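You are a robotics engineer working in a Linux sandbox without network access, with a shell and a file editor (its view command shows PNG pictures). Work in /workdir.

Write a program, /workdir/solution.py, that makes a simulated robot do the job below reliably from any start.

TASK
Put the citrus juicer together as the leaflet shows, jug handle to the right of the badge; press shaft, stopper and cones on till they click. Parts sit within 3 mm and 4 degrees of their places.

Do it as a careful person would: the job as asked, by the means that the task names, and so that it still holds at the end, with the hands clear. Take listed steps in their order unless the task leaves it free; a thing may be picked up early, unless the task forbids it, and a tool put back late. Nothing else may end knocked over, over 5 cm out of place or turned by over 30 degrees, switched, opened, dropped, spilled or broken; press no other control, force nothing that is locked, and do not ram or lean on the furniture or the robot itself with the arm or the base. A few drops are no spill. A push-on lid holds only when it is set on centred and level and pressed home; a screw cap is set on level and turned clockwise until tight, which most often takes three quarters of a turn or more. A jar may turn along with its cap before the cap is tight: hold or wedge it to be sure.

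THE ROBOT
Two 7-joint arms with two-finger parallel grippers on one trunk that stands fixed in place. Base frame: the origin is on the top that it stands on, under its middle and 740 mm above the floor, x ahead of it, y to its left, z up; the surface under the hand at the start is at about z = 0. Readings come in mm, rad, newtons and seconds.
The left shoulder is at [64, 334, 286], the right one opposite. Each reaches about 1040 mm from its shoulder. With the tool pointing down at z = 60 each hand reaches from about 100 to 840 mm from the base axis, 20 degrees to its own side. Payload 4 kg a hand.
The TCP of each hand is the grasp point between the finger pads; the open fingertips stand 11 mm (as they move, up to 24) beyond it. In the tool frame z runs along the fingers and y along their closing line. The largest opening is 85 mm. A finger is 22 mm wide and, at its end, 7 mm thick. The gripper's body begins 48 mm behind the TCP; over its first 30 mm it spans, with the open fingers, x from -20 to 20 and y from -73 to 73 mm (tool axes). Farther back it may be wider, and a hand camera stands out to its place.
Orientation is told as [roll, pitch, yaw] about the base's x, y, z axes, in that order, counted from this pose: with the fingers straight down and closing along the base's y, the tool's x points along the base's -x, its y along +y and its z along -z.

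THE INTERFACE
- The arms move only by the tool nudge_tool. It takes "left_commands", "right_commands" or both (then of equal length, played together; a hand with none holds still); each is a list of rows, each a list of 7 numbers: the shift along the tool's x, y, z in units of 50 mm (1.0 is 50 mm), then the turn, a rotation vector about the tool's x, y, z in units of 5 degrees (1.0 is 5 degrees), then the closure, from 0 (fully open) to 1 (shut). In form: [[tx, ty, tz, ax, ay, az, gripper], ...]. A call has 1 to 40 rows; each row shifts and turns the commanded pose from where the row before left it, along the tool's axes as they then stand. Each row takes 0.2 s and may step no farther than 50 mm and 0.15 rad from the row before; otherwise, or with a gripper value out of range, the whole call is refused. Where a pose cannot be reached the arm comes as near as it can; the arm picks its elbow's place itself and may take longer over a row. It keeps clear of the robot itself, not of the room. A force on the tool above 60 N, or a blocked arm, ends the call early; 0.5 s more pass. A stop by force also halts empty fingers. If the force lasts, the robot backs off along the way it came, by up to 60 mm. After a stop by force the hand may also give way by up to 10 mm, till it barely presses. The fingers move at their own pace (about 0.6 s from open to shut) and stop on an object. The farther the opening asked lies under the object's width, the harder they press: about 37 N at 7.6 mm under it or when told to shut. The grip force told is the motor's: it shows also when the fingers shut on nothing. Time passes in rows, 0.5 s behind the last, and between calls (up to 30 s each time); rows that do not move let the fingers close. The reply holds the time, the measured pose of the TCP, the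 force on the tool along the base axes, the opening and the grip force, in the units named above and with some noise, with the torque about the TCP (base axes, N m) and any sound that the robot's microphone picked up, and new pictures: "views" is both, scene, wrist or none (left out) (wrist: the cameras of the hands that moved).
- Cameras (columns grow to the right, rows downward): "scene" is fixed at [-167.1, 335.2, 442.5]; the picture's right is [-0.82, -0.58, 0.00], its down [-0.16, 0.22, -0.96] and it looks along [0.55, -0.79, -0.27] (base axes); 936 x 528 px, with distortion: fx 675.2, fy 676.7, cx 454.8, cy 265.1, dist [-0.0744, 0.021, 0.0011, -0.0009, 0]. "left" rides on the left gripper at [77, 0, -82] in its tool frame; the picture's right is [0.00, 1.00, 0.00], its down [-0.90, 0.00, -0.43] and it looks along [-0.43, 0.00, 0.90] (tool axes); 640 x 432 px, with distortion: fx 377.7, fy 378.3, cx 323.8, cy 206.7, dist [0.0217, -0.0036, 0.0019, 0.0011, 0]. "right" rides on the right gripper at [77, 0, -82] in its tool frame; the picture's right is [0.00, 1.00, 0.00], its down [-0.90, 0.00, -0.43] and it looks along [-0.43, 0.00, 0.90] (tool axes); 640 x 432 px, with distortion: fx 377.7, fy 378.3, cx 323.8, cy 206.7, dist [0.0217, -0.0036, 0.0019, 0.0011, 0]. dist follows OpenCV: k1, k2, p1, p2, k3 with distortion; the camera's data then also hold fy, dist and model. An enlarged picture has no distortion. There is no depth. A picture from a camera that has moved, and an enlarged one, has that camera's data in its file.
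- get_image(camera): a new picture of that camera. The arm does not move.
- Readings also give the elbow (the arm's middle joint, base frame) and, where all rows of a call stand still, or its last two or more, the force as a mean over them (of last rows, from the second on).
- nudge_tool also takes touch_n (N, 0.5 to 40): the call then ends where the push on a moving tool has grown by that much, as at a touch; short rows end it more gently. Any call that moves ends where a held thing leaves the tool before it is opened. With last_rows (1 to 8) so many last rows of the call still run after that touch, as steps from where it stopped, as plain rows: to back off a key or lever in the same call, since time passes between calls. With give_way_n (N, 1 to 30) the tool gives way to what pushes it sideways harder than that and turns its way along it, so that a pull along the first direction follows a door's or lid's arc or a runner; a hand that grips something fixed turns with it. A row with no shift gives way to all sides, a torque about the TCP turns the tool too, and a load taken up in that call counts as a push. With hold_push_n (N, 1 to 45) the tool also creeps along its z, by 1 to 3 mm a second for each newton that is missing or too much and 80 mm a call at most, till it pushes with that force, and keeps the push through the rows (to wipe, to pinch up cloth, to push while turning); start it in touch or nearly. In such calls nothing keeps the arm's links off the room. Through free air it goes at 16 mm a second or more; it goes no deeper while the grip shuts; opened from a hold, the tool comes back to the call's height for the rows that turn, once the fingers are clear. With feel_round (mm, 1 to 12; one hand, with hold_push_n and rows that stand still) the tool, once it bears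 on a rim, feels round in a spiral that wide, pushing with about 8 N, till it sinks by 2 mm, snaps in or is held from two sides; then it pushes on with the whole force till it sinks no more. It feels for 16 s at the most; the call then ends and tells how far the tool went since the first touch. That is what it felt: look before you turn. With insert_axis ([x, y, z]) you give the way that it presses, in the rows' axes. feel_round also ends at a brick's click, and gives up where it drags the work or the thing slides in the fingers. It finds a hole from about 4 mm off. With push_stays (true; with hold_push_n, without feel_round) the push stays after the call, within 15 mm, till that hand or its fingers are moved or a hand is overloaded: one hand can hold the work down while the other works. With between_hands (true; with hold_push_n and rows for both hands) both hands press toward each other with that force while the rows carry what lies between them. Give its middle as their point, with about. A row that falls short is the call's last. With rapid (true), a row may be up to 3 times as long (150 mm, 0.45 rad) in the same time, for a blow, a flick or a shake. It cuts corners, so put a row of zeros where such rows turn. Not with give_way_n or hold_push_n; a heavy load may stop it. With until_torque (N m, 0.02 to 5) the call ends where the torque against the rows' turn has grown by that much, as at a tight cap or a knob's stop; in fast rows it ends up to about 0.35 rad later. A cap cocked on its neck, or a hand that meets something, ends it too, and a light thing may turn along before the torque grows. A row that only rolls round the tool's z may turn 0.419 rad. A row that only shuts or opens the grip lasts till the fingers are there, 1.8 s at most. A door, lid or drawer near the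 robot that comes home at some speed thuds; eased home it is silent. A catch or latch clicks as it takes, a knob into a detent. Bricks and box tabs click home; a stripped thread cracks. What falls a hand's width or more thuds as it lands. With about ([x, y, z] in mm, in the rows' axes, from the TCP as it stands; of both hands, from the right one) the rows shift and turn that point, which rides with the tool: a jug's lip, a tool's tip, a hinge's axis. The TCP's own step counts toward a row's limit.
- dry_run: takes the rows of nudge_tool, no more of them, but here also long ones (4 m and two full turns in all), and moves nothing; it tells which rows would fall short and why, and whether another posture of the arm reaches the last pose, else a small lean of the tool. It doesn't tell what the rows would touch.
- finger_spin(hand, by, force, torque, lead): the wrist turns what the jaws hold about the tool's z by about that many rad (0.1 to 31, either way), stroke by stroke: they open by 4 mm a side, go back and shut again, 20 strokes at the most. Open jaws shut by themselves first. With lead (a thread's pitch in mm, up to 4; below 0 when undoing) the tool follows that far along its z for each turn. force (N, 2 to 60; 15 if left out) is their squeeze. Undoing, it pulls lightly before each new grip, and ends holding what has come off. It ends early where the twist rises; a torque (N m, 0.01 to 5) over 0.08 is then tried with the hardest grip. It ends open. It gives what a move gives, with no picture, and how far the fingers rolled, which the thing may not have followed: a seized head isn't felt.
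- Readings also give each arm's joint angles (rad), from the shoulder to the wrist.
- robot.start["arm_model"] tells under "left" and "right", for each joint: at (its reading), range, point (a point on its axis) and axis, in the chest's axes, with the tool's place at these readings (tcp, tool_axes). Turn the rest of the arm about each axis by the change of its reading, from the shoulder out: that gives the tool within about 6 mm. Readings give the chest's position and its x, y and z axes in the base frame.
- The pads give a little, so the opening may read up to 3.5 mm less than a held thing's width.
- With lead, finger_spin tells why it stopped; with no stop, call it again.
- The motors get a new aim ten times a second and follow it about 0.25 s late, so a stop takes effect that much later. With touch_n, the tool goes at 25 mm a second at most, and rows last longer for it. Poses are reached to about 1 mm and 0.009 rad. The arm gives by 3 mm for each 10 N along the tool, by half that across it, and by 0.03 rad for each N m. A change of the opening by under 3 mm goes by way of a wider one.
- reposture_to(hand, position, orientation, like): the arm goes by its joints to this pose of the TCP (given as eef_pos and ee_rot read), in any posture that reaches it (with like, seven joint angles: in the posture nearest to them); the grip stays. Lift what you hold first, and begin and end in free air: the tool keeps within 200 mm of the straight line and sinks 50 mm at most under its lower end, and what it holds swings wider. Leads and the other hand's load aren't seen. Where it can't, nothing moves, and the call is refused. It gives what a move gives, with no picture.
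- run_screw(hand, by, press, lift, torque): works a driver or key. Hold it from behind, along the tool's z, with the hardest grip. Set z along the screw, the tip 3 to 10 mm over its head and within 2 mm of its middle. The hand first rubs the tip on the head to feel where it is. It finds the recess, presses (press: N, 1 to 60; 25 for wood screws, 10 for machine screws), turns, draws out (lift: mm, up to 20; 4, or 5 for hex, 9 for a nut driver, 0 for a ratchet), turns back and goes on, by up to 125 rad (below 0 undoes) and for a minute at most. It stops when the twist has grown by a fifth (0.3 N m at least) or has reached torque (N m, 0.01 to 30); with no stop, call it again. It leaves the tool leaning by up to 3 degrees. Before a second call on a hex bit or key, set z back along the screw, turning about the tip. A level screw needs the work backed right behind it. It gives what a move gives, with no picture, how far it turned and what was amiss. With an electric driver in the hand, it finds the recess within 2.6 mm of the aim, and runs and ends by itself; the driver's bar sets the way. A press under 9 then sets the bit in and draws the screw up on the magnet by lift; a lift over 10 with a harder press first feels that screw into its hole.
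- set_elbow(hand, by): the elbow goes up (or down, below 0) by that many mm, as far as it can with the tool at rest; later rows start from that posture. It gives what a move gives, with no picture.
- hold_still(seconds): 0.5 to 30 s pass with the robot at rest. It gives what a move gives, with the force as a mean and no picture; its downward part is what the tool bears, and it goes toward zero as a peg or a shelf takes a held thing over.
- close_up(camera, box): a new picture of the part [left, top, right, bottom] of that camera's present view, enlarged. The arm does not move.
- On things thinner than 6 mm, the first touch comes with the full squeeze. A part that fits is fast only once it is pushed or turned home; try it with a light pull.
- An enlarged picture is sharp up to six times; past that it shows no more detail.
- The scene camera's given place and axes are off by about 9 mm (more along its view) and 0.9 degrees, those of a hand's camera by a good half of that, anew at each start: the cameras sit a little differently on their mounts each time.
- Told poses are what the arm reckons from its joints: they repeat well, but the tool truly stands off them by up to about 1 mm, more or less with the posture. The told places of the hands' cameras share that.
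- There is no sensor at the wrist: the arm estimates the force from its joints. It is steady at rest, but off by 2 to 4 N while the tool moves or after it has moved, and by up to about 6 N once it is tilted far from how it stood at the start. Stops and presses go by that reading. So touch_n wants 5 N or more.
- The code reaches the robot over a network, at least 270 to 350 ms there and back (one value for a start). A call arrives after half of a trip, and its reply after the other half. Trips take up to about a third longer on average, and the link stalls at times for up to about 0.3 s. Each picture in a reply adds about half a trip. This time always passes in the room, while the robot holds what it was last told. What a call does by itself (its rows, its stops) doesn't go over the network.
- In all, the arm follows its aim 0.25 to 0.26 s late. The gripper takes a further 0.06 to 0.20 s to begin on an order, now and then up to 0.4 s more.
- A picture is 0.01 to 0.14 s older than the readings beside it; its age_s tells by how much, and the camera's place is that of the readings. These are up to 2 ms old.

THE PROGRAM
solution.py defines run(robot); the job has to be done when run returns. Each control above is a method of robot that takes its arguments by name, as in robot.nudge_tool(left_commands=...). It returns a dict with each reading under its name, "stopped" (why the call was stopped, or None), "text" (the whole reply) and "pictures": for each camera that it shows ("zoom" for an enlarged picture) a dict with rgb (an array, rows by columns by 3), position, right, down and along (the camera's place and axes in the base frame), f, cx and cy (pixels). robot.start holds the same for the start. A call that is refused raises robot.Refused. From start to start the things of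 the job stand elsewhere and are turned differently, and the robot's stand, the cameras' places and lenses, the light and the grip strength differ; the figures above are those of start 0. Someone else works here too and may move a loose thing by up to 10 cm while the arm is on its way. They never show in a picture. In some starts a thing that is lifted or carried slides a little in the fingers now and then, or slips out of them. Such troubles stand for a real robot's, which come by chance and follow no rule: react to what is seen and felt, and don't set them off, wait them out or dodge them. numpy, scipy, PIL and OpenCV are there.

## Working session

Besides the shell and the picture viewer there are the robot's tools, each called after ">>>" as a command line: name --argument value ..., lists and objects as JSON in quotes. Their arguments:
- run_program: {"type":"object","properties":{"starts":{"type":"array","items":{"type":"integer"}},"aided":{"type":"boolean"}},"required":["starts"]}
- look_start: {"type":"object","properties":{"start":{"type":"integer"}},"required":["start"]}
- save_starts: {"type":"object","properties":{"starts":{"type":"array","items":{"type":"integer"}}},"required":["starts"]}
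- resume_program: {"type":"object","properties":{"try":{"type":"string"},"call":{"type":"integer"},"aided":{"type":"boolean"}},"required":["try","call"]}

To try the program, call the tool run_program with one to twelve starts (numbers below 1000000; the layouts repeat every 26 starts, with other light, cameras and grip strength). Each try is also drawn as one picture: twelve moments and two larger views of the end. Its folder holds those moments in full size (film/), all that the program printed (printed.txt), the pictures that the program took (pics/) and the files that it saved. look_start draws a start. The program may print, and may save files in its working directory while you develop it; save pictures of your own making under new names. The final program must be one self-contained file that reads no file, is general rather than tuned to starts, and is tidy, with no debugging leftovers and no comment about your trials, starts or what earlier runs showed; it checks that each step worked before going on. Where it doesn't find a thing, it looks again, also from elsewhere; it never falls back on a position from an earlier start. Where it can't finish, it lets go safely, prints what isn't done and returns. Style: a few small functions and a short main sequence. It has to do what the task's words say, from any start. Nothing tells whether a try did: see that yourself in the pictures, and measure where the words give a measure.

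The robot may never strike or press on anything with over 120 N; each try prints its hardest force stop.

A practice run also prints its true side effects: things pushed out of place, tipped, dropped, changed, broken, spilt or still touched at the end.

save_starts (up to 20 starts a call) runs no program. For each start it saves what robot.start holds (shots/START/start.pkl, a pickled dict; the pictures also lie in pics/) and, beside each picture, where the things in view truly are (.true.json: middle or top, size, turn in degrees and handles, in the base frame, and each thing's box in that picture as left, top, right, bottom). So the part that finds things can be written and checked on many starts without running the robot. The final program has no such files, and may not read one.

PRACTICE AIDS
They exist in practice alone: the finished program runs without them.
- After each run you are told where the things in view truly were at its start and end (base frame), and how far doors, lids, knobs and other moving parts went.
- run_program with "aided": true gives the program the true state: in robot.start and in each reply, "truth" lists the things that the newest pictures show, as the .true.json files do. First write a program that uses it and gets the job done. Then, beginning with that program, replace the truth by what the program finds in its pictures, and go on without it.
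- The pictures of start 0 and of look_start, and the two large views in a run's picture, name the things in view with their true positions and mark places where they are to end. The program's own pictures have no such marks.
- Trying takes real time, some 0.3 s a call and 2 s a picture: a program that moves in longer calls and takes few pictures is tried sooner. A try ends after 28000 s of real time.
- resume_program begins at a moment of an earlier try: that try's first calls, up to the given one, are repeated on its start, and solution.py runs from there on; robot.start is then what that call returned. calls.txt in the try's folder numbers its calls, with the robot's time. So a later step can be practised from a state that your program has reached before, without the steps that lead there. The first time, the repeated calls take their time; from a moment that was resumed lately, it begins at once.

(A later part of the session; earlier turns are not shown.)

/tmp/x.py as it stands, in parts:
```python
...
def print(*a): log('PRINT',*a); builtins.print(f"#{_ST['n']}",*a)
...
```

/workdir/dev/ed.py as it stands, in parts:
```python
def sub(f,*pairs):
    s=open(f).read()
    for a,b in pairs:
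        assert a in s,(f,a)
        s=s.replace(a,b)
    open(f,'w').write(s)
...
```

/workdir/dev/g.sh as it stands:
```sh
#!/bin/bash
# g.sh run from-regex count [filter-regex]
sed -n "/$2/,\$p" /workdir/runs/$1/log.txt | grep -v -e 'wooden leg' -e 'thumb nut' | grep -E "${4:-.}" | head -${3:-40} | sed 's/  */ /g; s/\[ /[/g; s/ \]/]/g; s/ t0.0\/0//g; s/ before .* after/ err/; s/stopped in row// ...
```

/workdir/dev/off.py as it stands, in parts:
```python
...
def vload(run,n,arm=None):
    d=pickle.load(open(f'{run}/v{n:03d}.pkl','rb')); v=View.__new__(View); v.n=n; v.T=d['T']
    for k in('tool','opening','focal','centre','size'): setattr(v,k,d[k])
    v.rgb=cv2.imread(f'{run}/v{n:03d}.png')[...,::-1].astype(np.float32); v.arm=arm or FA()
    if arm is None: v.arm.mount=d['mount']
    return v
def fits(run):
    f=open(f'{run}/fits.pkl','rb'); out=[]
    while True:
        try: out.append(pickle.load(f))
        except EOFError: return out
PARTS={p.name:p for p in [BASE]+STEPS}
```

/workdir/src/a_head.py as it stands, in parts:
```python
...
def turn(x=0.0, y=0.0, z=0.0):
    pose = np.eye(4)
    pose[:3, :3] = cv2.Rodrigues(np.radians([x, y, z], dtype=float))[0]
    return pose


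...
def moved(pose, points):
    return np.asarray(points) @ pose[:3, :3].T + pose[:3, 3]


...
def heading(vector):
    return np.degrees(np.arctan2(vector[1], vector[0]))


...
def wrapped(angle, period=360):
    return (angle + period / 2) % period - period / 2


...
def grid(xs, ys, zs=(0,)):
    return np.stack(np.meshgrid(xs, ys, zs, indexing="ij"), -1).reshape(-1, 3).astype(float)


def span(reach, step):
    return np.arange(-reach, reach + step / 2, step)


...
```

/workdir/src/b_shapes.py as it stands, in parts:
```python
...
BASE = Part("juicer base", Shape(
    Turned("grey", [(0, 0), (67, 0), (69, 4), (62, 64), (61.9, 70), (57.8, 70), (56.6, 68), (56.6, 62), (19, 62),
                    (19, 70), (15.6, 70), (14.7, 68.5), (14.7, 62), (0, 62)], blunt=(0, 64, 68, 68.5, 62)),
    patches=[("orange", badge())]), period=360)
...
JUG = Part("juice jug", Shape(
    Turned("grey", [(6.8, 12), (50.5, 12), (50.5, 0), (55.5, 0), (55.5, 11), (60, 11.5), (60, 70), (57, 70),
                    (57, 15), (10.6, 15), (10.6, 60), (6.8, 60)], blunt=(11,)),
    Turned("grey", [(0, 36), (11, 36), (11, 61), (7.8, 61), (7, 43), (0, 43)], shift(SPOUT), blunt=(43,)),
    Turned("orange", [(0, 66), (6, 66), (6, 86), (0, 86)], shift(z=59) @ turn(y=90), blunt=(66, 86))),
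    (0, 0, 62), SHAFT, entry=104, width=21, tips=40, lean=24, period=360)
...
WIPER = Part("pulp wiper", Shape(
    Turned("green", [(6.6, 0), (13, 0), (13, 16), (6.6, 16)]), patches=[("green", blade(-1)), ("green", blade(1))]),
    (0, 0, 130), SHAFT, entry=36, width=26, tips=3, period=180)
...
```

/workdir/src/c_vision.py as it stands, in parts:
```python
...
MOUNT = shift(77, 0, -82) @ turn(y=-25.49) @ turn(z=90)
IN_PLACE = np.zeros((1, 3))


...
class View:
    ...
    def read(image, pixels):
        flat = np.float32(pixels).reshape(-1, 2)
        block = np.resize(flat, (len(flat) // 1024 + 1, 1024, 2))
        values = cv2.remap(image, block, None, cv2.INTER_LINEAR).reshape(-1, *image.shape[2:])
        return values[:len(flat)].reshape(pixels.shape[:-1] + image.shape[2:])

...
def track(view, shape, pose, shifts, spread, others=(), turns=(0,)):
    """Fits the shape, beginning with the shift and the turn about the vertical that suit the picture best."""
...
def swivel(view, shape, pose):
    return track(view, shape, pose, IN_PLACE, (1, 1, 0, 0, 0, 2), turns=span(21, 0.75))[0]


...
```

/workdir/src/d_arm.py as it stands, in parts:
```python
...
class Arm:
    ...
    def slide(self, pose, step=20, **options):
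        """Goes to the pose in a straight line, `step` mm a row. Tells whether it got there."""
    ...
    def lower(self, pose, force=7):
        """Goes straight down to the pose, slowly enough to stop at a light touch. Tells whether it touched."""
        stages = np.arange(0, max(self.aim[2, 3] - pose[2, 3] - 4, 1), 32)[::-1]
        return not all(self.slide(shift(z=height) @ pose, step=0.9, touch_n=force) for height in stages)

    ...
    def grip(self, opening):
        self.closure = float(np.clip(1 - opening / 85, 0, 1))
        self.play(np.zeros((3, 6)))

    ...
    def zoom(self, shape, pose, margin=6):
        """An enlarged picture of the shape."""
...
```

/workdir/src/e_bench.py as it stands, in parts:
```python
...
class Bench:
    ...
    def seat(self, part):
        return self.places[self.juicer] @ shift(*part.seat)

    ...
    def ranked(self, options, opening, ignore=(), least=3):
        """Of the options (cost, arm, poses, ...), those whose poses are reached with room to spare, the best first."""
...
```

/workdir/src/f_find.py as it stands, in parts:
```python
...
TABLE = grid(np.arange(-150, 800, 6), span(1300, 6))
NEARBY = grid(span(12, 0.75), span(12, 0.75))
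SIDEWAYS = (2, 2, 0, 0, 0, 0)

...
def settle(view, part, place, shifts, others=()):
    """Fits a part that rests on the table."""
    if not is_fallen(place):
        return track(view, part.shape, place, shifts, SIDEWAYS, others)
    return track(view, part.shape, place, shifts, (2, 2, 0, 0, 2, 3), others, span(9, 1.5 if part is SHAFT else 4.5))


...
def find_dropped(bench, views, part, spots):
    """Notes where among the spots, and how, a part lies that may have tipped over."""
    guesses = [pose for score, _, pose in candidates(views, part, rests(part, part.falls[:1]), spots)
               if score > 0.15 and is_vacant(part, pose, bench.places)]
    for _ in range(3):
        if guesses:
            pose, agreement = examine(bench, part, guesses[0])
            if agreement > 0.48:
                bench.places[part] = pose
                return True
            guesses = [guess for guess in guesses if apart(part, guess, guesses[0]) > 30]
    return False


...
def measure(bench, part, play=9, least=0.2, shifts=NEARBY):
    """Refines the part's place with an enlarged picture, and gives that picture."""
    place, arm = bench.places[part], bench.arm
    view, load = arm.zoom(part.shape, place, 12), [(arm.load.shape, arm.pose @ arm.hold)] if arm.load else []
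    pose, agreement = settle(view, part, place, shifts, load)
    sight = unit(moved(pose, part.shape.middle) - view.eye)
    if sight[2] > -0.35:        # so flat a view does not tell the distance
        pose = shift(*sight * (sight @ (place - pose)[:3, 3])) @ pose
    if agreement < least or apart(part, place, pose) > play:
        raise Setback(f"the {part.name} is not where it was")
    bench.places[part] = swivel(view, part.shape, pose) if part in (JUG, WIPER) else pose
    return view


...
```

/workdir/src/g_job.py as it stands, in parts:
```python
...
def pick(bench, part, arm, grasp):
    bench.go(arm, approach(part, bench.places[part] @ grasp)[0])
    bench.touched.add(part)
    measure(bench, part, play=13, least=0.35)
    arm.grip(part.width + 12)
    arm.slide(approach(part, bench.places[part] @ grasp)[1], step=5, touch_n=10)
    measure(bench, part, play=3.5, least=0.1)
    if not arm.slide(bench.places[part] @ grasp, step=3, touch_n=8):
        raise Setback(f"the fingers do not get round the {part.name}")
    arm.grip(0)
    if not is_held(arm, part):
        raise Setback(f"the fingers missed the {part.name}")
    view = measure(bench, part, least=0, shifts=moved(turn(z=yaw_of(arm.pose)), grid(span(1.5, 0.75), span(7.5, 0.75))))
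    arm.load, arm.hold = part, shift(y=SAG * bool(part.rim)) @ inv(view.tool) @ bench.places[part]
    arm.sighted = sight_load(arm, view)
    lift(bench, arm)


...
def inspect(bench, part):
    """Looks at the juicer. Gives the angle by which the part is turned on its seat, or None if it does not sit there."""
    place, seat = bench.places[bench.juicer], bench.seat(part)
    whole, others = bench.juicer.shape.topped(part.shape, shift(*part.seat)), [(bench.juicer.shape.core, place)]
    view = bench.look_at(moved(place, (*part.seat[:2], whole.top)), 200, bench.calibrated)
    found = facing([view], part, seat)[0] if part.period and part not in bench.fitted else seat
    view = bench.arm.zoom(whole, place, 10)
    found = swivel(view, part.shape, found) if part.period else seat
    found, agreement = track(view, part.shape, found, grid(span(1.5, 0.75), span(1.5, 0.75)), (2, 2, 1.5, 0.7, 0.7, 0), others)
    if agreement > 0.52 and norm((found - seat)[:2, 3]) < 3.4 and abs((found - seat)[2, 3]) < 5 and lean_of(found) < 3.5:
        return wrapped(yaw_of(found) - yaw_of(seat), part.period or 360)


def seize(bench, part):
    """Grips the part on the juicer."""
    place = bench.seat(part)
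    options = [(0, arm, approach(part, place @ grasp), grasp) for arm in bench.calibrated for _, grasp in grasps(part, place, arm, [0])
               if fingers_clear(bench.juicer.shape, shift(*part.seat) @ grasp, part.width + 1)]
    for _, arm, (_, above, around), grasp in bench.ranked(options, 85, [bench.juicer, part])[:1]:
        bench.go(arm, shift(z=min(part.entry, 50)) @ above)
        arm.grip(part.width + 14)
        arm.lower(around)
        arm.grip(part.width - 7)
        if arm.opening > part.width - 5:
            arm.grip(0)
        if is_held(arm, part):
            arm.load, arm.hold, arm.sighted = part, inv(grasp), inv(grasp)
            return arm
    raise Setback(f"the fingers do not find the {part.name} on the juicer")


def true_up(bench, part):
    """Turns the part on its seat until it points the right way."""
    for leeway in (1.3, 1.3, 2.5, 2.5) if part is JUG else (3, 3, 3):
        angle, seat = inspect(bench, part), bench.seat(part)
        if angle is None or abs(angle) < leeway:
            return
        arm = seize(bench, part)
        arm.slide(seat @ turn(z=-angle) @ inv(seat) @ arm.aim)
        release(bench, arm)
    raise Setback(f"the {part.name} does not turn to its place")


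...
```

```bash
cd /workdir; grep -B9 -A3 "does not reach" runs/065_start115/log.txt | sed 's/  */ /g; s/\[ /[/g; s/ \]/]/g; s/ t0.0\/0//g; s/ d \[.*\] agr/ agr/' | cut -c1-170; W=150 dev/g.sh 064_start43 'pick pulp wiper' 34 | sed 's/ d \[.*\] agr/ agr/'
```

```text
 #95 t217 nud r [315.4, -565.0, 64.2] [0.2 -0.1 101.5] F [1.9, 0.9, 0.3] w 33.6 0.0 {'touch_n': 8} 
 #96 t219 nud r [315.4, -565.0, 64.4] [0.1 -0.1 102.] F [2.8, -0.5, -0.6] w 20.9 23.0 
 fit v97 juice jug [315.4 -565.5 0.] agr 0.61 before [-1. 0.4 0.] y-0.3 after [-1. -0.2 0.] y-0.3 (0.1s)
 fit v97 juice jug [315.4 -565.5 0.] agr 0.67 before [-1.2 -1.4 0.] y-12.3 after [-1.2 -1.4 0.] y-12.3 (0.1s)
 fit v97 juice jug [315.4 -565.4 1.1] agr 0.71 before [-1.2 -1.4 0.] y-12.3 after [-1.2 -1.4 1.1] y-12.3 t0.2/0 (0.1s)
 SLIDE juice jug [-1.1 -1.5 0.] 0 12
 sight_load v97 true slide [-1.1 -1.5 0.] tilt 0 yaw 12.3 (0.1s)
 #98 t222 nud r [315.4, -565.6, 104.2] [0.1 -0.1 102.] F [2.0, -0.8, -3.2] w 20.9 22.9 
 > insert right
 PRINT Setback: the hand does not reach that far
 > free_hand
 #99 t226 nud r [315.5, -566.3, 88.6] [0.2 -0.1 102.] F [2.2, -1.1, -1.6] w 20.9 23.2 {'touch_n': 7} 
 #100 t234 nud r [315.9, -565.8, 64.4] [0.1 -0.1 102.] F [1.4, -0.7, -1.6] w 20.9 22.5 {'touch_n': 7} ['stopped in row 32 (right hand): TOUCH']
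 > pick pulp wiper right
 #275 t589 rep r [335.1, 47.3, 210.2] [-0.2 -0.1 -126.1] F [0.6, 2.0, -1.7] w 85.0 0.1 
 #276 t591 rep r [334.2, 46.9, 169.4] [-0.1 -0.1 -126.1] F [1.4, 0.4, 0.0] w 85.0 0.1 
 fit v277 pulp wiper [334.4 46.4 0.] agr 0.74 err [-0.6 0.4 0.] y-0.6 (0.0s)
 fit v277 pulp wiper [334.4 46.4 0.] agr 0.81 err [-0.6 0.4 0.] y0.8 (0.0s)
 #278 t593 nud r [334.3, 47.1, 169.6] [-0.1 0. -126.1] F [1.4, 0.6, -0.4] w 38.5 0.2 
 #279 t599 nud r [334.2, 46.5, 53.9] [-0.1 -0.1 -125.] F [1.2, 1.5, -0.5] w 38.5 0.1 {'touch_n': 10} 
 fit v280 pulp wiper [334.4 46.4 0.] agr 0.77 err [-0.6 0.4 0.] y0.8 (0.0s)
 fit v280 pulp wiper [334.4 46.4 0.] agr 0.77 err [-0.6 0.4 0.] y0.7 (0.0s)
 #281 t602 nud r [334.5, 46.4, 26.3] [-0.1 -0.1 -125.] F [0.3, 0.9, 0.0] w 38.5 0.1 {'touch_n': 8} 
 #282 t604 nud r [334.5, 46.4, 26.4] [-0.1 -0.1 -125.] F [0.2, 1.2, 0.2] w 25.9 40.6 
 fit v283 pulp wiper [334.2 46.3 0.] agr 0.72 err [0.2 0.3 0.] y-0.3 (0.0s)
 fit v283 pulp wiper [334.2 46.3 0.] agr 0.72 err [0.2 0.3 0.] y-0.4 (0.0s)
 fit v283 pulp wiper [333.9 46. -0.2] agr 0.74 err [-0. 0.1 -0.2] y-0.4 t0.6/0 (0.0s)
 sight_load v283 true slide [-0.3 0. 0.] tilt 0 yaw 0.4 (0.0s)
 #284 t609 nud r [334.3, 46.4, 167.0] [-0.1 0. -125.] F [0.4, 1.5, -2.5] w 25.9 41.1 
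 > insert right
 #285 t610 rep r [334.7, 46.4, 210.4] [-0.1 0. -125.] F [0.1, -0.4, -1.6] w 25.9 40.8 
 #286 t612 rep r [215.0, 39.6, 210.3] [-0.2 -0.1 -122.2] F [0.7, 1.1, -2.0] w 25.5 41.0 
 > check_hold right
 fit v287 pulp wiper [214.3 39. 183.5] agr 0.73 err [-0.6 -1. -0.5] y-7.6 t0.7/0 (0.0s)
 SLIDE pulp wiper [0.6 0. -0.1] 0 8
 sight_load v287 true slide [0.6 0. -0.1] tilt 0 yaw 7.6 (0.1s)
 #288 t616 nud r [215.2, 39.7, 197.3] [-0.2 -0.1 -122.2] F [0.3, 0.0, 0.2] w 25.5 40.8 {'touch_n': 7} 
 #289 t617 nud r [215.2, 39.8, 197.5] [-0.2 -0.1 -122.2] F [0.2, 0.1, 0.3] w 25.5 40.8 
 #290 t619 nud r [215.1, 40.4, 191.2] [-0.2 -0.1 -122.2] F [1.4, 0.4, -0.1] w 25.5 40.7 {'touch_n': 7} 
 #291 t628 nud r [215.0, 39.9, 159.1] [-0.2 -0.1 -122.2] F [1.0, 1.3, -2.1] w 25.5 41.3 {'touch_n': 7} 
 > check_hold right
 fit v292 pulp wiper [214.4 39.2 132.6] agr 0.43 err [-0.5 -0.6 -0.4] y-7.6 t1.1/0 (0.0s)
 SLIDE pulp wiper [0.4 0.2 -0.3] 0 8
 sight_load v292 true slide [0.4 0.2 -0.3] tilt 0 yaw 7.6 (0.1s)
 #293 t631 nud r [215.1, 40.1, 156.4] [-0.2 -0.1 -122.2] F [1.4, 0.9, -1.4] w 25.5 40.8 {'touch_n': 7} [' 9 : TOUCH']
 > release right
 #294 t632 nud r [215.1, 40.1, 156.3] [-0.2 -0.1 -122.2] F [1.5, 1.3, -2.0] w 38.5 0.1 
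```

```bash
cd /workdir; cat > /tmp/e.py <<'EOF'
exec(open('dev/ed.py').read())
sub('src/f_find.py',
("    bench.places[part] = swivel(view, part.shape, pose) if part in (JUG, WIPER) else pose\n","    bench.places[part] = pose\n"),
("NEARBY = grid(span(12, 0.75), span(12, 0.75))\n",""))
sub('src/c_vision.py',
("IN_PLACE = np.zeros((1, 3))\n","IN_PLACE, CLOSE_BY, NEARBY = (grid(span(reach, 0.75), span(reach, 0.75)) for reach in (0, 1.5, 12))\n"),
("track(view, shape, pose, IN_PLACE, (1, 1, 0, 0, 0, 2)","track(view, shape, pose, CLOSE_BY, (1, 1, 0, 0, 0, 2)"))
sub('src/g_job.py',
("    measure(bench, part, play=13, least=0.35)\n","""    view = measure(bench, part, play=13, least=0.35)
    if part.period:
        bench.places[part] = swivel(view, part.shape, bench.places[part])
"""),
("found, grid(span(1.5, 0.75), span(1.5, 0.75)), ","found, CLOSE_BY, "),
("for _, arm, (_, above, around), grasp in bench.ranked(options, 85, [bench.juicer, part])[:1]:","for _, arm, (_, above, _), grasp in bench.ranked(options, 85, [bench.juicer, part])[:1]:"),
("""        arm.grip(part.width + 14)
        arm.lower(around)
""","""        found, agreement = settle(arm.zoom(part.shape, place, 12), replace(part, shape=part.shape.core), place, CLOSE_BY)
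        arm.grip(part.width + 14)
        arm.lower((found if agreement > 0.45 else place) @ grasp)
"""),
("""        angle, seat = inspect(bench, part), bench.seat(part)
""","""        angle = inspect(bench, part)
"""),
("arm.slide(seat @ turn(z=-angle) @ inv(seat) @ arm.aim)","arm.slide(arm.aim @ arm.hold @ turn(z=-angle) @ inv(arm.hold))"))
EOF
python /tmp/e.py; cat > dev/insp.py <<'EOF'
exec(open('/workdir/dev/off.py').read())
rows=[]
for run in sorted(glob.glob('/workdir/runs/06[345]_*')):
    if not os.path.exists(run+'/fits.pkl'): continue
    for n,name,ns,pose,res,frame,spread,mount in fits(run):
        if tuple(spread)!=(1,1,0,0,0,2) or not os.path.exists(f'{run}/v{n:03d}.png'): continue
        p=PARTS[name]; v=vload(run,n)
        t=v.T.get(name); c=lambda q: moved(q,(5.7*(p is JUG),0,p.shape.top/2))
        if norm(c(pose)-t['centre'])>6 or v.opening<80: continue
        y=lambda q: wrapped(heading(q[:,0])-t['yaw'],p.period)
        b=swivel(v,p.shape,pose)
        rows.append((name,pose[2,3]>20,y(res),y(b),run[-11:],n))
for p in BASE,JUG,WIPER:
    for up in(True,False):
        r=[x for x in rows if x[0]==p.name and x[1]==up]
        if not r: continue
        f=lambda l:(np.round(np.sqrt(np.mean(np.clip(l,-3,3)**2)),2),np.round(sorted(np.abs(l))[-6:],1))
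        print(p.name,up,len(r),'old',*f([x[2] for x in r]),'new',*f([x[3] for x in r]),[x[4:] for x in r if abs(x[3])>2.2])
EOF
time python dev/insp.py
```

```text
juicer base False 73 old 0.8 [  0.8   0.8  19.1  23.3  24.3 158.6] new 0.72 [  0.8   0.8   0.8   6.2  24.2 163.5] [('063_start94', 195), ('063_start94', 234), ('063_start96', 405)]
juice jug True 136 old 0.46 [0.8 0.8 0.8 1.  1.5 2.7] new 0.45 [0.7 0.8 0.9 1.4 1.5 2. ] []
juice jug False 33 old 0.28 [0.4 0.4 0.5 0.5 0.6 0.7] new 0.29 [0.4 0.4 0.5 0.5 0.6 0.7] []
pulp wiper True 55 old 0.81 [0.7 0.8 0.8 3.2 3.5 4.7] new 0.42 [0.6 0.6 0.7 0.7 0.8 0.8] []
pulp wiper False 28 old 0.48 [0.6 0.7 0.7 0.8 0.8 1.5] new 0.48 [0.6 0.7 0.7 0.7 0.8 1.5] []
real	2m44.023s
user	2m42.151s
sys	0m1.668s
```

```bash
cd /workdir; cat > /tmp/e.py <<'EOF'
exec(open('dev/ed.py').read())
sub('src/g_job.py',
("settle(arm.zoom(part.shape, place, 12), replace(part, shape=part.shape.core), place, CLOSE_BY)","track(arm.zoom(part.shape.core, place, 12), part.shape.core, place, CLOSE_BY, SIDEWAYS)"))
EOF
python /tmp/e.py; dev/mk.sh dev/dbg.py; rm -rf runs/063_* runs/064_*
```

```text
(no output)
```

>>> run_program --starts '[122,123,124,125,126,127,128,129,130,131,134,135]' --aided true

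```text
start 122: the program ran to its end; ended at 813 s after 383 calls; force stops 0; side effects: none; picture: runs/066_start122/film.png
truly, at the start (base frame, mm): juicer base middle [230.0, 94.0, 35.0], turned -102.0 degrees; juice jug middle [192.0, -137.0, 35.0], turned -156.0 degrees; fine juice sieve middle [253.0, 326.0, 14.0], turned -174.0 degrees; pulp strainer middle [401.0, 312.0, 17.0], turned -91.0 degrees; pulp wiper middle [403.0, 38.0, 8.0], turned -82.0 degrees; dust cover middle [392.0, -95.0, 37.0], turned -86.0 degrees; drive shaft middle [99.0, 136.0, 52.0], turned -138.0 degrees; spout stopper middle [384.0, 175.0, 11.0], turned 148.0 degrees; small reamer cone middle [354.0, 463.0, 20.0], turned -31.0 degrees; large reamer cone middle [308.0, -284.0, 27.0], turned 65.0 degrees; juicer leaflet middle [579.0, 90.0, 133.0], turned -90.0 degrees; press spindle middle [275.0, 585.0, 31.0], turned -90.0 degrees; spindle holder middle [275.0, 585.0, 15.0], turned -90.0 degrees; wooden leg middle [250.0, 670.0, 30.0], turned -90.0 degrees; three-armed plate middle [377.0, 735.0, 9.0], turned -90.0 degrees; wooden leg middle [250.0, 730.0, 30.0], turned -90.0 degrees
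truly, at the end (base frame, mm): juicer base middle [230.0, 94.0, 35.0], turned -102.0 degrees; juice jug middle [229.0, 88.0, 97.0], turned -102.0 degrees; fine juice sieve middle [231.0, 94.0, 133.0], turned -66.0 degrees; pulp strainer middle [231.0, 94.0, 144.0], turned -163.0 degrees; pulp wiper middle [230.0, 94.0, 138.0], turned -102.0 degrees; dust cover middle [230.0, 94.0, 191.0], turned -53.0 degrees; drive shaft middle [230.0, 94.0, 114.0], turned -151.0 degrees; spout stopper middle [247.0, 169.0, 127.0], turned 150.0 degrees; large reamer cone middle [230.0, 94.0, 177.0], turned -128.0 degrees; press spindle middle [275.0, 585.0, 31.0], turned -90.0 degrees; wooden leg middle [250.0, 670.0, 30.0], turned -90.0 degrees; wooden leg middle [250.0, 730.0, 30.0], turned -90.0 degrees; thumb nut middle [185.0, 665.0, 7.0], turned -90.0 degrees; spindle holder middle [275.0, 585.0, 15.0], turned -90.0 degrees; thumb nut middle [185.0, 730.0, 7.0], turned -90.0 degrees; wooden leg middle [250.0, 790.0, 30.0], turned -90.0 degrees
#383 ALL GOOD []

start 123: the program ran to its end; ended at 988 s after 509 calls; force stops 0; side effects: none; picture: runs/066_start123/film.png
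truly, at the start (base frame, mm): juicer base middle [298.0, -356.0, 35.0], turned -96.0 degrees; juice jug middle [204.0, -666.0, 35.0], turned 53.0 degrees; fine juice sieve middle [184.0, -97.0, 14.0], turned 143.0 degrees; pulp strainer middle [409.0, -140.0, 17.0], turned -170.0 degrees; pulp wiper middle [227.0, -234.0, 8.0], turned -6.0 degrees; dust cover middle [460.0, -565.0, 37.0], turned -90.0 degrees; drive shaft middle [337.0, -475.0, 52.0], turned -168.0 degrees; spout stopper middle [486.0, -427.0, 11.0], turned -134.0 degrees; small reamer cone middle [502.0, 31.0, 20.0], turned 47.0 degrees; large reamer cone middle [379.0, -728.0, 27.0], turned 11.0 degrees; juicer leaflet middle [637.0, -330.0, 133.0], turned -89.0 degrees; press spindle middle [325.0, 135.0, 31.0], turned -90.0 degrees; spindle holder middle [325.0, 135.0, 15.0], turned -90.0 degrees
truly, at the end (base frame, mm): juicer base middle [298.0, -356.0, 35.0], turned -96.0 degrees; juice jug middle [299.0, -362.0, 97.0], turned -96.0 degrees; fine juice sieve middle [300.0, -356.0, 133.0], turned -43.0 degrees; pulp strainer middle [299.0, -356.0, 144.0], turned 139.0 degrees; pulp wiper middle [299.0, -356.0, 138.0], turned 84.0 degrees; dust cover middle [299.0, -357.0, 191.0], turned -52.0 degrees; drive shaft middle [299.0, -356.0, 114.0], turned -128.0 degrees; spout stopper middle [307.0, -279.0, 127.0], turned -157.0 degrees; small reamer cone middle [299.0, -356.0, 167.0], turned 0.0 degrees; large reamer cone middle [299.0, -356.0, 177.0], turned 96.0 degrees
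#244 Setback: the camera's pictures do not agree
#365 ['heard: snap, pop'] large reamer cone
#505 Not done: a catch is open and does not click when pressed.
#509 ALL GOOD []

start 124: the program ran to its end; ended at 837 s after 394 calls; force stops 0; side effects: none; picture: runs/066_start124/film.png
truly, at the start (base frame, mm): juicer base middle [239.0, 99.0, 35.0], turned -174.0 degrees; juice jug middle [246.0, -101.0, 35.0], turned -170.0 degrees; fine juice sieve middle [199.0, 302.0, 14.0], turned 18.0 degrees; pulp strainer middle [405.0, 282.0, 17.0], turned -59.0 degrees; pulp wiper middle [448.0, 59.0, 8.0], turned -18.0 degrees; dust cover middle [451.0, -121.0, 37.0], turned -97.0 degrees; drive shaft middle [366.0, 109.0, 52.0], turned -47.0 degrees; spout stopper middle [524.0, -289.0, 11.0], turned -86.0 degrees; small reamer cone middle [403.0, 420.0, 20.0], turned -26.0 degrees; large reamer cone middle [338.0, -259.0, 27.0], turned -113.0 degrees; juicer leaflet middle [634.0, 21.0, 133.0], turned -91.0 degrees; press spindle middle [325.0, 535.0, 31.0], turned -90.0 degrees; spindle holder middle [325.0, 535.0, 15.0], turned -90.0 degrees; wooden leg middle [300.0, 620.0, 30.0], turned -90.0 degrees; wooden leg middle [300.0, 680.0, 30.0], turned -90.0 degrees; three-armed plate middle [427.0, 685.0, 9.0], turned -90.0 degrees
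truly, at the end (base frame, mm): juicer base middle [239.0, 99.0, 35.0], turned -174.0 degrees; juice jug middle [233.0, 98.0, 97.0], turned -174.0 degrees; fine juice sieve middle [239.0, 100.0, 133.0], turned -6.0 degrees; pulp strainer middle [240.0, 101.0, 144.0], turned -22.0 degrees; pulp wiper middle [239.0, 100.0, 138.0], turned 5.0 degrees; dust cover middle [240.0, 101.0, 191.0], turned -16.0 degrees; drive shaft middle [239.0, 99.0, 114.0], turned -9.0 degrees; spout stopper middle [315.0, 108.0, 127.0], turned -50.0 degrees; small reamer cone middle [239.0, 99.0, 167.0], turned 75.0 degrees; large reamer cone middle [239.0, 99.0, 177.0], turned -71.0 degrees; wooden leg middle [300.0, 620.0, 30.0], turned -90.0 degrees; wooden leg middle [300.0, 680.0, 30.0], turned -90.0 degrees; press spindle middle [325.0, 535.0, 31.0], turned -90.0 degrees; thumb nut middle [235.0, 615.0, 7.0], turned -90.0 degrees; thumb nut middle [235.0, 680.0, 7.0], turned -90.0 degrees; wooden leg middle [300.0, 740.0, 30.0], turned -90.0 degrees
#209 ['heard: pop'] pulp strainer
#394 ALL GOOD []

start 125: the program ran to its end; ended at 982 s after 453 calls; force stops 0; side effects: none; picture: runs/066_start125/film.png
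truly, at the start (base frame, mm): juicer base middle [210.0, -245.0, 35.0], turned -40.0 degrees; juice jug middle [319.0, -437.0, 35.0], turned 119.0 degrees; fine juice sieve middle [92.0, -117.0, 14.0], turned 150.0 degrees; pulp strainer middle [233.0, 229.0, 17.0], turned -109.0 degrees; pulp wiper middle [344.0, -111.0, 8.0], turned 114.0 degrees; dust cover middle [492.0, -251.0, 37.0], turned -70.0 degrees; drive shaft middle [260.0, 6.0, 52.0], turned 95.0 degrees; spout stopper middle [359.0, -303.0, 11.0], turned 101.0 degrees; small reamer cone middle [113.0, 132.0, 20.0], turned 78.0 degrees; large reamer cone middle [599.0, -342.0, 27.0], turned 94.0 degrees; juicer leaflet middle [487.0, 49.0, 133.0], turned -45.0 degrees
truly, at the end (base frame, mm): juicer base middle [210.0, -245.0, 35.0], turned -40.0 degrees; juice jug middle [215.0, -249.0, 97.0], turned -39.0 degrees; fine juice sieve middle [210.0, -244.0, 133.0], turned -144.0 degrees; pulp strainer middle [211.0, -244.0, 144.0], turned 114.0 degrees; pulp wiper middle [210.0, -245.0, 138.0], turned 140.0 degrees; dust cover middle [210.0, -243.0, 191.0], turned -20.0 degrees; drive shaft middle [210.0, -245.0, 114.0], turned 116.0 degrees; spout stopper middle [151.0, -196.0, 127.0], turned 168.0 degrees; small reamer cone middle [210.0, -245.0, 167.0], turned 84.0 degrees; large reamer cone middle [210.0, -245.0, 177.0], turned 98.0 degrees; juicer leaflet middle [487.0, 49.0, 133.0], turned -45.0 degrees
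#240 Setback: the pulp strainer does not go home
#307 ['heard: pop'] pulp wiper
#453 ALL GOOD []

start 126: the program ran to its end; ended at 840 s after 402 calls; force stops 0; side effects: none; picture: runs/066_start126/film.png
truly, at the start (base frame, mm): juicer base middle [267.0, -168.0, 35.0], turned 111.0 degrees; juice jug middle [280.0, -419.0, 35.0], turned 112.0 degrees; fine juice sieve middle [261.0, 45.0, 14.0], turned 170.0 degrees; pulp strainer middle [434.0, 64.0, 17.0], turned -90.0 degrees; pulp wiper middle [405.0, -75.0, 8.0], turned 105.0 degrees; dust cover middle [460.0, -365.0, 37.0], turned -90.0 degrees; drive shaft middle [462.0, 180.0, 52.0], turned 169.0 degrees; spout stopper middle [494.0, -170.0, 11.0], turned 137.0 degrees; small reamer cone middle [311.0, 174.0, 20.0], turned -149.0 degrees; large reamer cone middle [318.0, -593.0, 27.0], turned 126.0 degrees; juicer leaflet middle [634.0, -130.0, 133.0], turned -91.0 degrees; press spindle middle [325.0, 335.0, 31.0], turned -90.0 degrees; spindle holder middle [325.0, 335.0, 15.0], turned -90.0 degrees
truly, at the end (base frame, mm): juicer base middle [267.0, -168.0, 35.0], turned 111.0 degrees; juice jug middle [264.0, -162.0, 97.0], turned 111.0 degrees; fine juice sieve middle [267.0, -167.0, 133.0], turned 147.0 degrees; pulp strainer middle [267.0, -167.0, 144.0], turned -115.0 degrees; pulp wiper middle [266.0, -168.0, 138.0], turned 111.0 degrees; dust cover middle [267.0, -166.0, 191.0], turned -40.0 degrees; drive shaft middle [267.0, -168.0, 114.0], turned -111.0 degrees; spout stopper middle [294.0, -240.0, 127.0], turned -113.0 degrees; small reamer cone middle [267.0, -168.0, 167.0], turned -143.0 degrees; large reamer cone middle [267.0, -168.0,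 177.0], turned -139.0 degrees
#95 Setback: the juice jug is not where it was
#256 ['heard: pop'] pulp wiper
#402 ALL GOOD []

start 127: the program ran to its end; ended at 945 s after 431 calls; force stops 0; side effects: none; picture: runs/066_start127/film.png
truly, at the start (base frame, mm): juicer base middle [289.0, -671.0, 35.0], turned 161.0 degrees; juice jug middle [255.0, -950.0, 35.0], turned 103.0 degrees; fine juice sieve middle [234.0, -478.0, 14.0], turned -116.0 degrees; pulp strainer middle [411.0, -455.0, 17.0], turned -91.0 degrees; pulp wiper middle [461.0, -619.0, 8.0], turned -105.0 degrees; dust cover middle [440.0, -858.0, 37.0], turned -102.0 degrees; drive shaft middle [350.0, -287.0, 52.0], turned 144.0 degrees; spout stopper middle [217.0, -788.0, 11.0], turned -6.0 degrees; small reamer cone middle [443.0, -307.0, 20.0], turned -3.0 degrees; large reamer cone middle [483.0, -1008.0, 27.0], turned -85.0 degrees; pasta press leaflet middle [629.0, 170.0, 133.0], turned -90.0 degrees; three-armed plate middle [427.0, -15.0, 9.0], turned -90.0 degrees; press spindle middle [325.0, -165.0, 31.0], turned -90.0 degrees; wooden leg middle [300.0, -80.0, 30.0], turned -90.0 degrees; spindle holder middle [325.0, -165.0, 15.0], turned -90.0 degrees
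truly, at the end (base frame, mm): juicer base middle [289.0, -671.0, 35.0], turned 161.0 degrees; juice jug middle [284.0, -670.0, 97.0], turned 161.0 degrees; fine juice sieve middle [290.0, -671.0, 133.0], turned 123.0 degrees; pulp strainer middle [289.0, -671.0, 144.0], turned -159.0 degrees; pulp wiper middle [289.0, -671.0, 138.0], turned 160.0 degrees; dust cover middle [289.0, -671.0, 191.0], turned -61.0 degrees; drive shaft middle [289.0, -671.0, 114.0], turned 110.0 degrees; spout stopper middle [363.0, -697.0, 127.0], turned 65.0 degrees; small reamer cone middle [289.0, -671.0, 167.0], turned -6.0 degrees; large reamer cone middle [289.0, -671.0, 177.0], turned -82.0 degrees
#195 Setback: the fine juice sieve is not where it was
#250 ['heard: thud'] pulp strainer
#251 Setback: the hand has met something or lost its load
#431 ALL GOOD []

start 128: the program ran to its end; ended at 837 s after 378 calls; force stops 0; side effects: none; picture: runs/066_start128/film.png
truly, at the start (base frame, mm): juicer base middle [322.0, 61.0, 35.0], turned -89.0 degrees; juice jug middle [288.0, -133.0, 35.0], turned 85.0 degrees; fine juice sieve middle [271.0, 365.0, 14.0], turned -58.0 degrees; pulp strainer middle [440.0, 310.0, 17.0], turned -90.0 degrees; pulp wiper middle [424.0, 1.0, 8.0], turned 90.0 degrees; dust cover middle [443.0, -150.0, 37.0], turned -82.0 degrees; drive shaft middle [434.0, 171.0, 52.0], turned 70.0 degrees; spout stopper middle [316.0, 200.0, 11.0], turned 69.0 degrees; small reamer cone middle [551.0, 385.0, 20.0], turned -163.0 degrees; large reamer cone middle [496.0, -316.0, 27.0], turned -68.0 degrees; press spindle middle [325.0, 585.0, 31.0], turned -90.0 degrees; spindle holder middle [325.0, 585.0, 15.0], turned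 -90.0 degrees; juicer leaflet middle [629.0, 90.0, 133.0], turned -90.0 degrees; three-armed plate middle [427.0, 735.0, 9.0], turned -90.0 degrees
truly, at the end (base frame, mm): juicer base middle [322.0, 61.0, 35.0], turned -89.0 degrees; juice jug middle [322.0, 55.0, 97.0], turned -88.0 degrees; fine juice sieve middle [321.0, 61.0, 133.0], turned -73.0 degrees; pulp strainer middle [321.0, 61.0, 144.0], turned -103.0 degrees; pulp wiper middle [323.0, 61.0, 138.0], turned -88.0 degrees; dust cover middle [321.0, 61.0, 191.0], turned -35.0 degrees; drive shaft middle [322.0, 61.0, 114.0], turned 73.0 degrees; spout stopper middle [319.0, 138.0, 127.0], turned 87.0 degrees; small reamer cone middle [322.0, 61.0, 167.0], turned -160.0 degrees; large reamer cone middle [322.0, 61.0, 177.0], turned 157.0 degrees; press spindle middle [325.0, 585.0, 31.0], turned -90.0 degrees; spindle holder middle [325.0, 585.0, 15.0], turned -90.0 degrees
#378 ALL GOOD []

start 129: the program ran to its end; ended at 775 s after 373 calls; force stops 0; side effects: none; picture: runs/066_start129/film.png
truly, at the start (base frame, mm): juicer base middle [314.0, -658.0, 35.0], turned -87.0 degrees; juice jug middle [183.0, -894.0, 35.0], turned 94.0 degrees; fine juice sieve middle [226.0, -471.0, 14.0], turned -178.0 degrees; pulp strainer middle [535.0, -323.0, 17.0], turned 97.0 degrees; pulp wiper middle [445.0, -737.0, 8.0], turned -92.0 degrees; dust cover middle [366.0, -890.0, 37.0], turned 109.0 degrees; drive shaft middle [433.0, -596.0, 52.0], turned 75.0 degrees; spout stopper middle [480.0, -944.0, 11.0], turned 123.0 degrees; small reamer cone middle [341.0, -315.0, 20.0], turned 83.0 degrees; large reamer cone middle [251.0, -1039.0, 27.0], turned 93.0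 degrees; three-armed plate middle [427.0, -15.0, 9.0], turned -90.0 degrees; wooden leg middle [300.0, -20.0, 30.0], turned -90.0 degrees; press spindle middle [325.0, -165.0, 31.0], turned -90.0 degrees; wooden leg middle [300.0, -80.0, 30.0], turned -90.0 degrees; pasta press leaflet middle [629.0, 170.0, 133.0], turned -90.0 degrees; spindle holder middle [325.0, -165.0, 15.0], turned -90.0 degrees
truly, at the end (base frame, mm): juicer base middle [314.0, -658.0, 35.0], turned -87.0 degrees; juice jug middle [315.0, -665.0, 97.0], turned -87.0 degrees; fine juice sieve middle [314.0, -658.0, 133.0], turned 21.0 degrees; pulp strainer middle [314.0, -658.0, 144.0], turned 11.0 degrees; pulp wiper middle [314.0, -659.0, 138.0], turned -86.0 degrees; dust cover middle [314.0, -658.0, 191.0], turned 158.0 degrees; drive shaft middle [314.0, -658.0, 114.0], turned 62.0 degrees; spout stopper middle [311.0, -582.0, 127.0], turned 79.0 degrees; small reamer cone middle [314.0, -658.0, 167.0], turned 72.0 degrees; large reamer cone middle [314.0, -658.0, 177.0], turned 109.0 degrees
#373 ALL GOOD []

start 130: the program ran to its end; ended at 836 s after 382 calls; force stops 0; side effects: none; picture: runs/066_start130/film.png
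truly, at the start (base frame, mm): juicer base middle [315.0, -660.0, 35.0], turned -90.0 degrees; juice jug middle [255.0, -877.0, 35.0], turned -50.0 degrees; fine juice sieve middle [231.0, -472.0, 14.0], turned -3.0 degrees; pulp strainer middle [436.0, -328.0, 17.0], turned 73.0 degrees; pulp wiper middle [449.0, -641.0, 8.0], turned 110.0 degrees; dust cover middle [453.0, -895.0, 37.0], turned -96.0 degrees; drive shaft middle [368.0, -469.0, 52.0], turned 125.0 degrees; spout stopper middle [488.0, -1059.0, 11.0], turned -55.0 degrees; small reamer cone middle [280.0, -324.0, 20.0], turned 166.0 degrees; large reamer cone middle [344.0, -1061.0, 27.0], turned 62.0 degrees; pasta press leaflet middle [629.0, 170.0, 133.0], turned -90.0 degrees; three-armed plate middle [427.0, -15.0, 9.0], turned -90.0 degrees; press spindle middle [325.0, -165.0, 31.0], turned -90.0 degrees; wooden leg middle [300.0, -20.0, 30.0], turned -90.0 degrees; wooden leg middle [300.0, -80.0, 30.0], turned -90.0 degrees; wooden leg middle [300.0, 40.0, 30.0], turned -90.0 degrees
truly, at the end (base frame, mm): juicer base middle [315.0, -660.0, 35.0], turned -90.0 degrees; juice jug middle [316.0, -667.0, 97.0], turned -90.0 degrees; fine juice sieve middle [315.0, -661.0, 133.0], turned 14.0 degrees; pulp strainer middle [315.0, -661.0, 144.0], turned 74.0 degrees; pulp wiper middle [314.0, -660.0, 138.0], turned 90.0 degrees; dust cover middle [315.0, -661.0, 191.0], turned -96.0 degrees; drive shaft middle [315.0, -660.0, 114.0], turned 97.0 degrees; spout stopper middle [315.0, -584.0, 127.0], turned 111.0 degrees; small reamer cone middle [315.0, -660.0, 167.0], turned 106.0 degrees; large reamer cone middle [315.0, -660.0, 177.0], turned 80.0 degrees
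#382 ALL GOOD []

start 131: the program ran to its end; ended at 720 s after 358 calls; force stops 0; side effects: none; picture: runs/066_start131/film.png
truly, at the start (base frame, mm): juicer base middle [273.0, -177.0, 35.0], turned -115.0 degrees; juice jug middle [217.0, -454.0, 35.0], turned 96.0 degrees; fine juice sieve middle [250.0, 20.0, 14.0], turned 144.0 degrees; pulp strainer middle [457.0, 195.0, 17.0], turned -139.0 degrees; pulp wiper middle [434.0, -170.0, 8.0], turned -83.0 degrees; dust cover middle [438.0, -377.0, 37.0], turned -106.0 degrees; drive shaft middle [305.0, 211.0, 52.0], turned 130.0 degrees; spout stopper middle [461.0, 79.0, 11.0], turned 13.0 degrees; small reamer cone middle [423.0, -30.0, 20.0], turned -81.0 degrees; large reamer cone middle [479.0, -534.0, 27.0], turned -24.0 degrees; juicer leaflet middle [629.0, -160.0, 133.0], turned -90.0 degrees; press spindle middle [325.0, 335.0, 31.0], turned -90.0 degrees
truly, at the end (base frame, mm): juicer base middle [273.0, -177.0, 35.0], turned -115.0 degrees; juice jug middle [270.0, -183.0, 97.0], turned -114.0 degrees; fine juice sieve middle [272.0, -178.0, 133.0], turned 135.0 degrees; pulp strainer middle [272.0, -178.0, 144.0], turned -99.0 degrees; pulp wiper middle [273.0, -177.0, 138.0], turned -114.0 degrees; dust cover middle [272.0, -178.0, 191.0], turned -37.0 degrees; drive shaft middle [273.0, -177.0, 114.0], turned 166.0 degrees; spout stopper middle [304.0, -107.0, 127.0], turned 3.0 degrees; small reamer cone middle [273.0, -177.0, 167.0], turned -61.0 degrees; large reamer cone middle [273.0, -177.0, 177.0], turned 84.0 degrees
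#358 ALL GOOD []

start 134: the program ran to its end; ended at 769 s after 368 calls; force stops 0; side effects: none; picture: runs/066_start134/film.png
truly, at the start (base frame, mm): juicer base middle [337.0, -177.0, 35.0], turned 87.0 degrees; juice jug middle [262.0, -430.0, 35.0], turned -109.0 degrees; fine juice sieve middle [145.0, 58.0, 14.0], turned -83.0 degrees; pulp strainer middle [365.0, 82.0, 17.0], turned -92.0 degrees; pulp wiper middle [460.0, -58.0, 8.0], turned -179.0 degrees; dust cover middle [458.0, -391.0, 37.0], turned -91.0 degrees; drive shaft middle [456.0, 187.0, 52.0], turned 38.0 degrees; spout stopper middle [303.0, -16.0, 11.0], turned 144.0 degrees; small reamer cone middle [343.0, 203.0, 20.0], turned -54.0 degrees; large reamer cone middle [351.0, -633.0, 27.0], turned -152.0 degrees; juicer leaflet middle [629.0, -160.0, 133.0], turned -90.0 degrees; press spindle middle [325.0, 335.0, 31.0], turned -90.0 degrees; three-armed plate middle [427.0, 485.0, 9.0], turned -90.0 degrees; wooden leg middle [300.0, 480.0, 30.0], turned -90.0 degrees; thumb nut middle [235.0, 415.0, 7.0], turned -90.0 degrees; wooden leg middle [300.0, 540.0, 30.0], turned -90.0 degrees
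truly, at the end (base frame, mm): juicer base middle [337.0, -177.0, 35.0], turned 87.0 degrees; juice jug middle [338.0, -171.0, 97.0], turned 87.0 degrees; fine juice sieve middle [337.0, -178.0, 133.0], turned -87.0 degrees; pulp strainer middle [336.0, -178.0, 144.0], turned -95.0 degrees; pulp wiper middle [337.0, -176.0, 138.0], turned 87.0 degrees; dust cover middle [336.0, -177.0, 191.0], turned -34.0 degrees; drive shaft middle [337.0, -177.0, 114.0], turned 108.0 degrees; spout stopper middle [333.0, -254.0, 127.0], turned 154.0 degrees; small reamer cone middle [337.0, -177.0, 167.0], turned -42.0 degrees; large reamer cone middle [337.0, -177.0, 177.0], turned 173.0 degrees; wooden leg middle [300.0, 540.0, 30.0], turned -90.0 degrees; wooden leg middle [300.0, 480.0, 30.0], turned -90.0 degrees; pasta press base middle [320.0, 670.0, 48.0], turned -90.0 degrees; thumb nut middle [235.0, 480.0, 7.0], turned -90.0 degrees
#368 ALL GOOD []

start 135: the program ran to its end; ended at 886 s after 423 calls; force stops 0; side effects: none; picture: runs/066_start135/film.png
truly, at the start (base frame, mm): juicer base middle [268.0, -689.0, 35.0], turned -95.0 degrees; juice jug middle [154.0, -948.0, 35.0], turned 109.0 degrees; fine juice sieve middle [297.0, -517.0, 14.0], turned -96.0 degrees; pulp strainer middle [466.0, -409.0, 17.0], turned -133.0 degrees; pulp wiper middle [494.0, -684.0, 8.0], turned -87.0 degrees; dust cover middle [399.0, -910.0, 37.0], turned -117.0 degrees; drive shaft middle [410.0, -608.0, 52.0], turned 169.0 degrees; spout stopper middle [387.0, -790.0, 11.0], turned 156.0 degrees; small reamer cone middle [209.0, -394.0, 20.0], turned 117.0 degrees; large reamer cone middle [301.0, -1166.0, 27.0], turned -69.0 degrees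; pasta press leaflet middle [629.0, 70.0, 133.0], turned -90.0 degrees; three-armed plate middle [427.0, -115.0, 9.0], turned -90.0 degrees; wooden leg middle [300.0, -60.0, 30.0], turned -90.0 degrees; wooden leg middle [300.0, -120.0, 30.0], turned -90.0 degrees; wooden leg middle [300.0, -180.0, 30.0], turned -90.0 degrees; pasta press base middle [320.0, 70.0, 48.0], turned -90.0 degrees
truly, at the end (base frame, mm): juicer base middle [268.0, -689.0, 35.0], turned -95.0 degrees; juice jug middle [268.0, -695.0, 97.0], turned -94.0 degrees; fine juice sieve middle [269.0, -689.0, 133.0], turned -30.0 degrees; pulp strainer middle [269.0, -689.0, 144.0], turned -166.0 degrees; pulp wiper middle [268.0, -689.0, 138.0], turned -95.0 degrees; dust cover middle [269.0, -690.0, 191.0], turned -107.0 degrees; spout stopper middle [274.0, -612.0, 127.0], turned 149.0 degrees; small reamer cone middle [268.0, -689.0, 167.0], turned 80.0 degrees; large reamer cone middle [268.0, -689.0, 177.0], turned 152.0 degrees
#206 ['heard: thud'] pulp strainer
#206 Setback: the hand has met something or lost its load
#234 Setback: the hand has met something or lost its load
#326 ['heard: pop'] small reamer cone
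#423 ALL GOOD []
```

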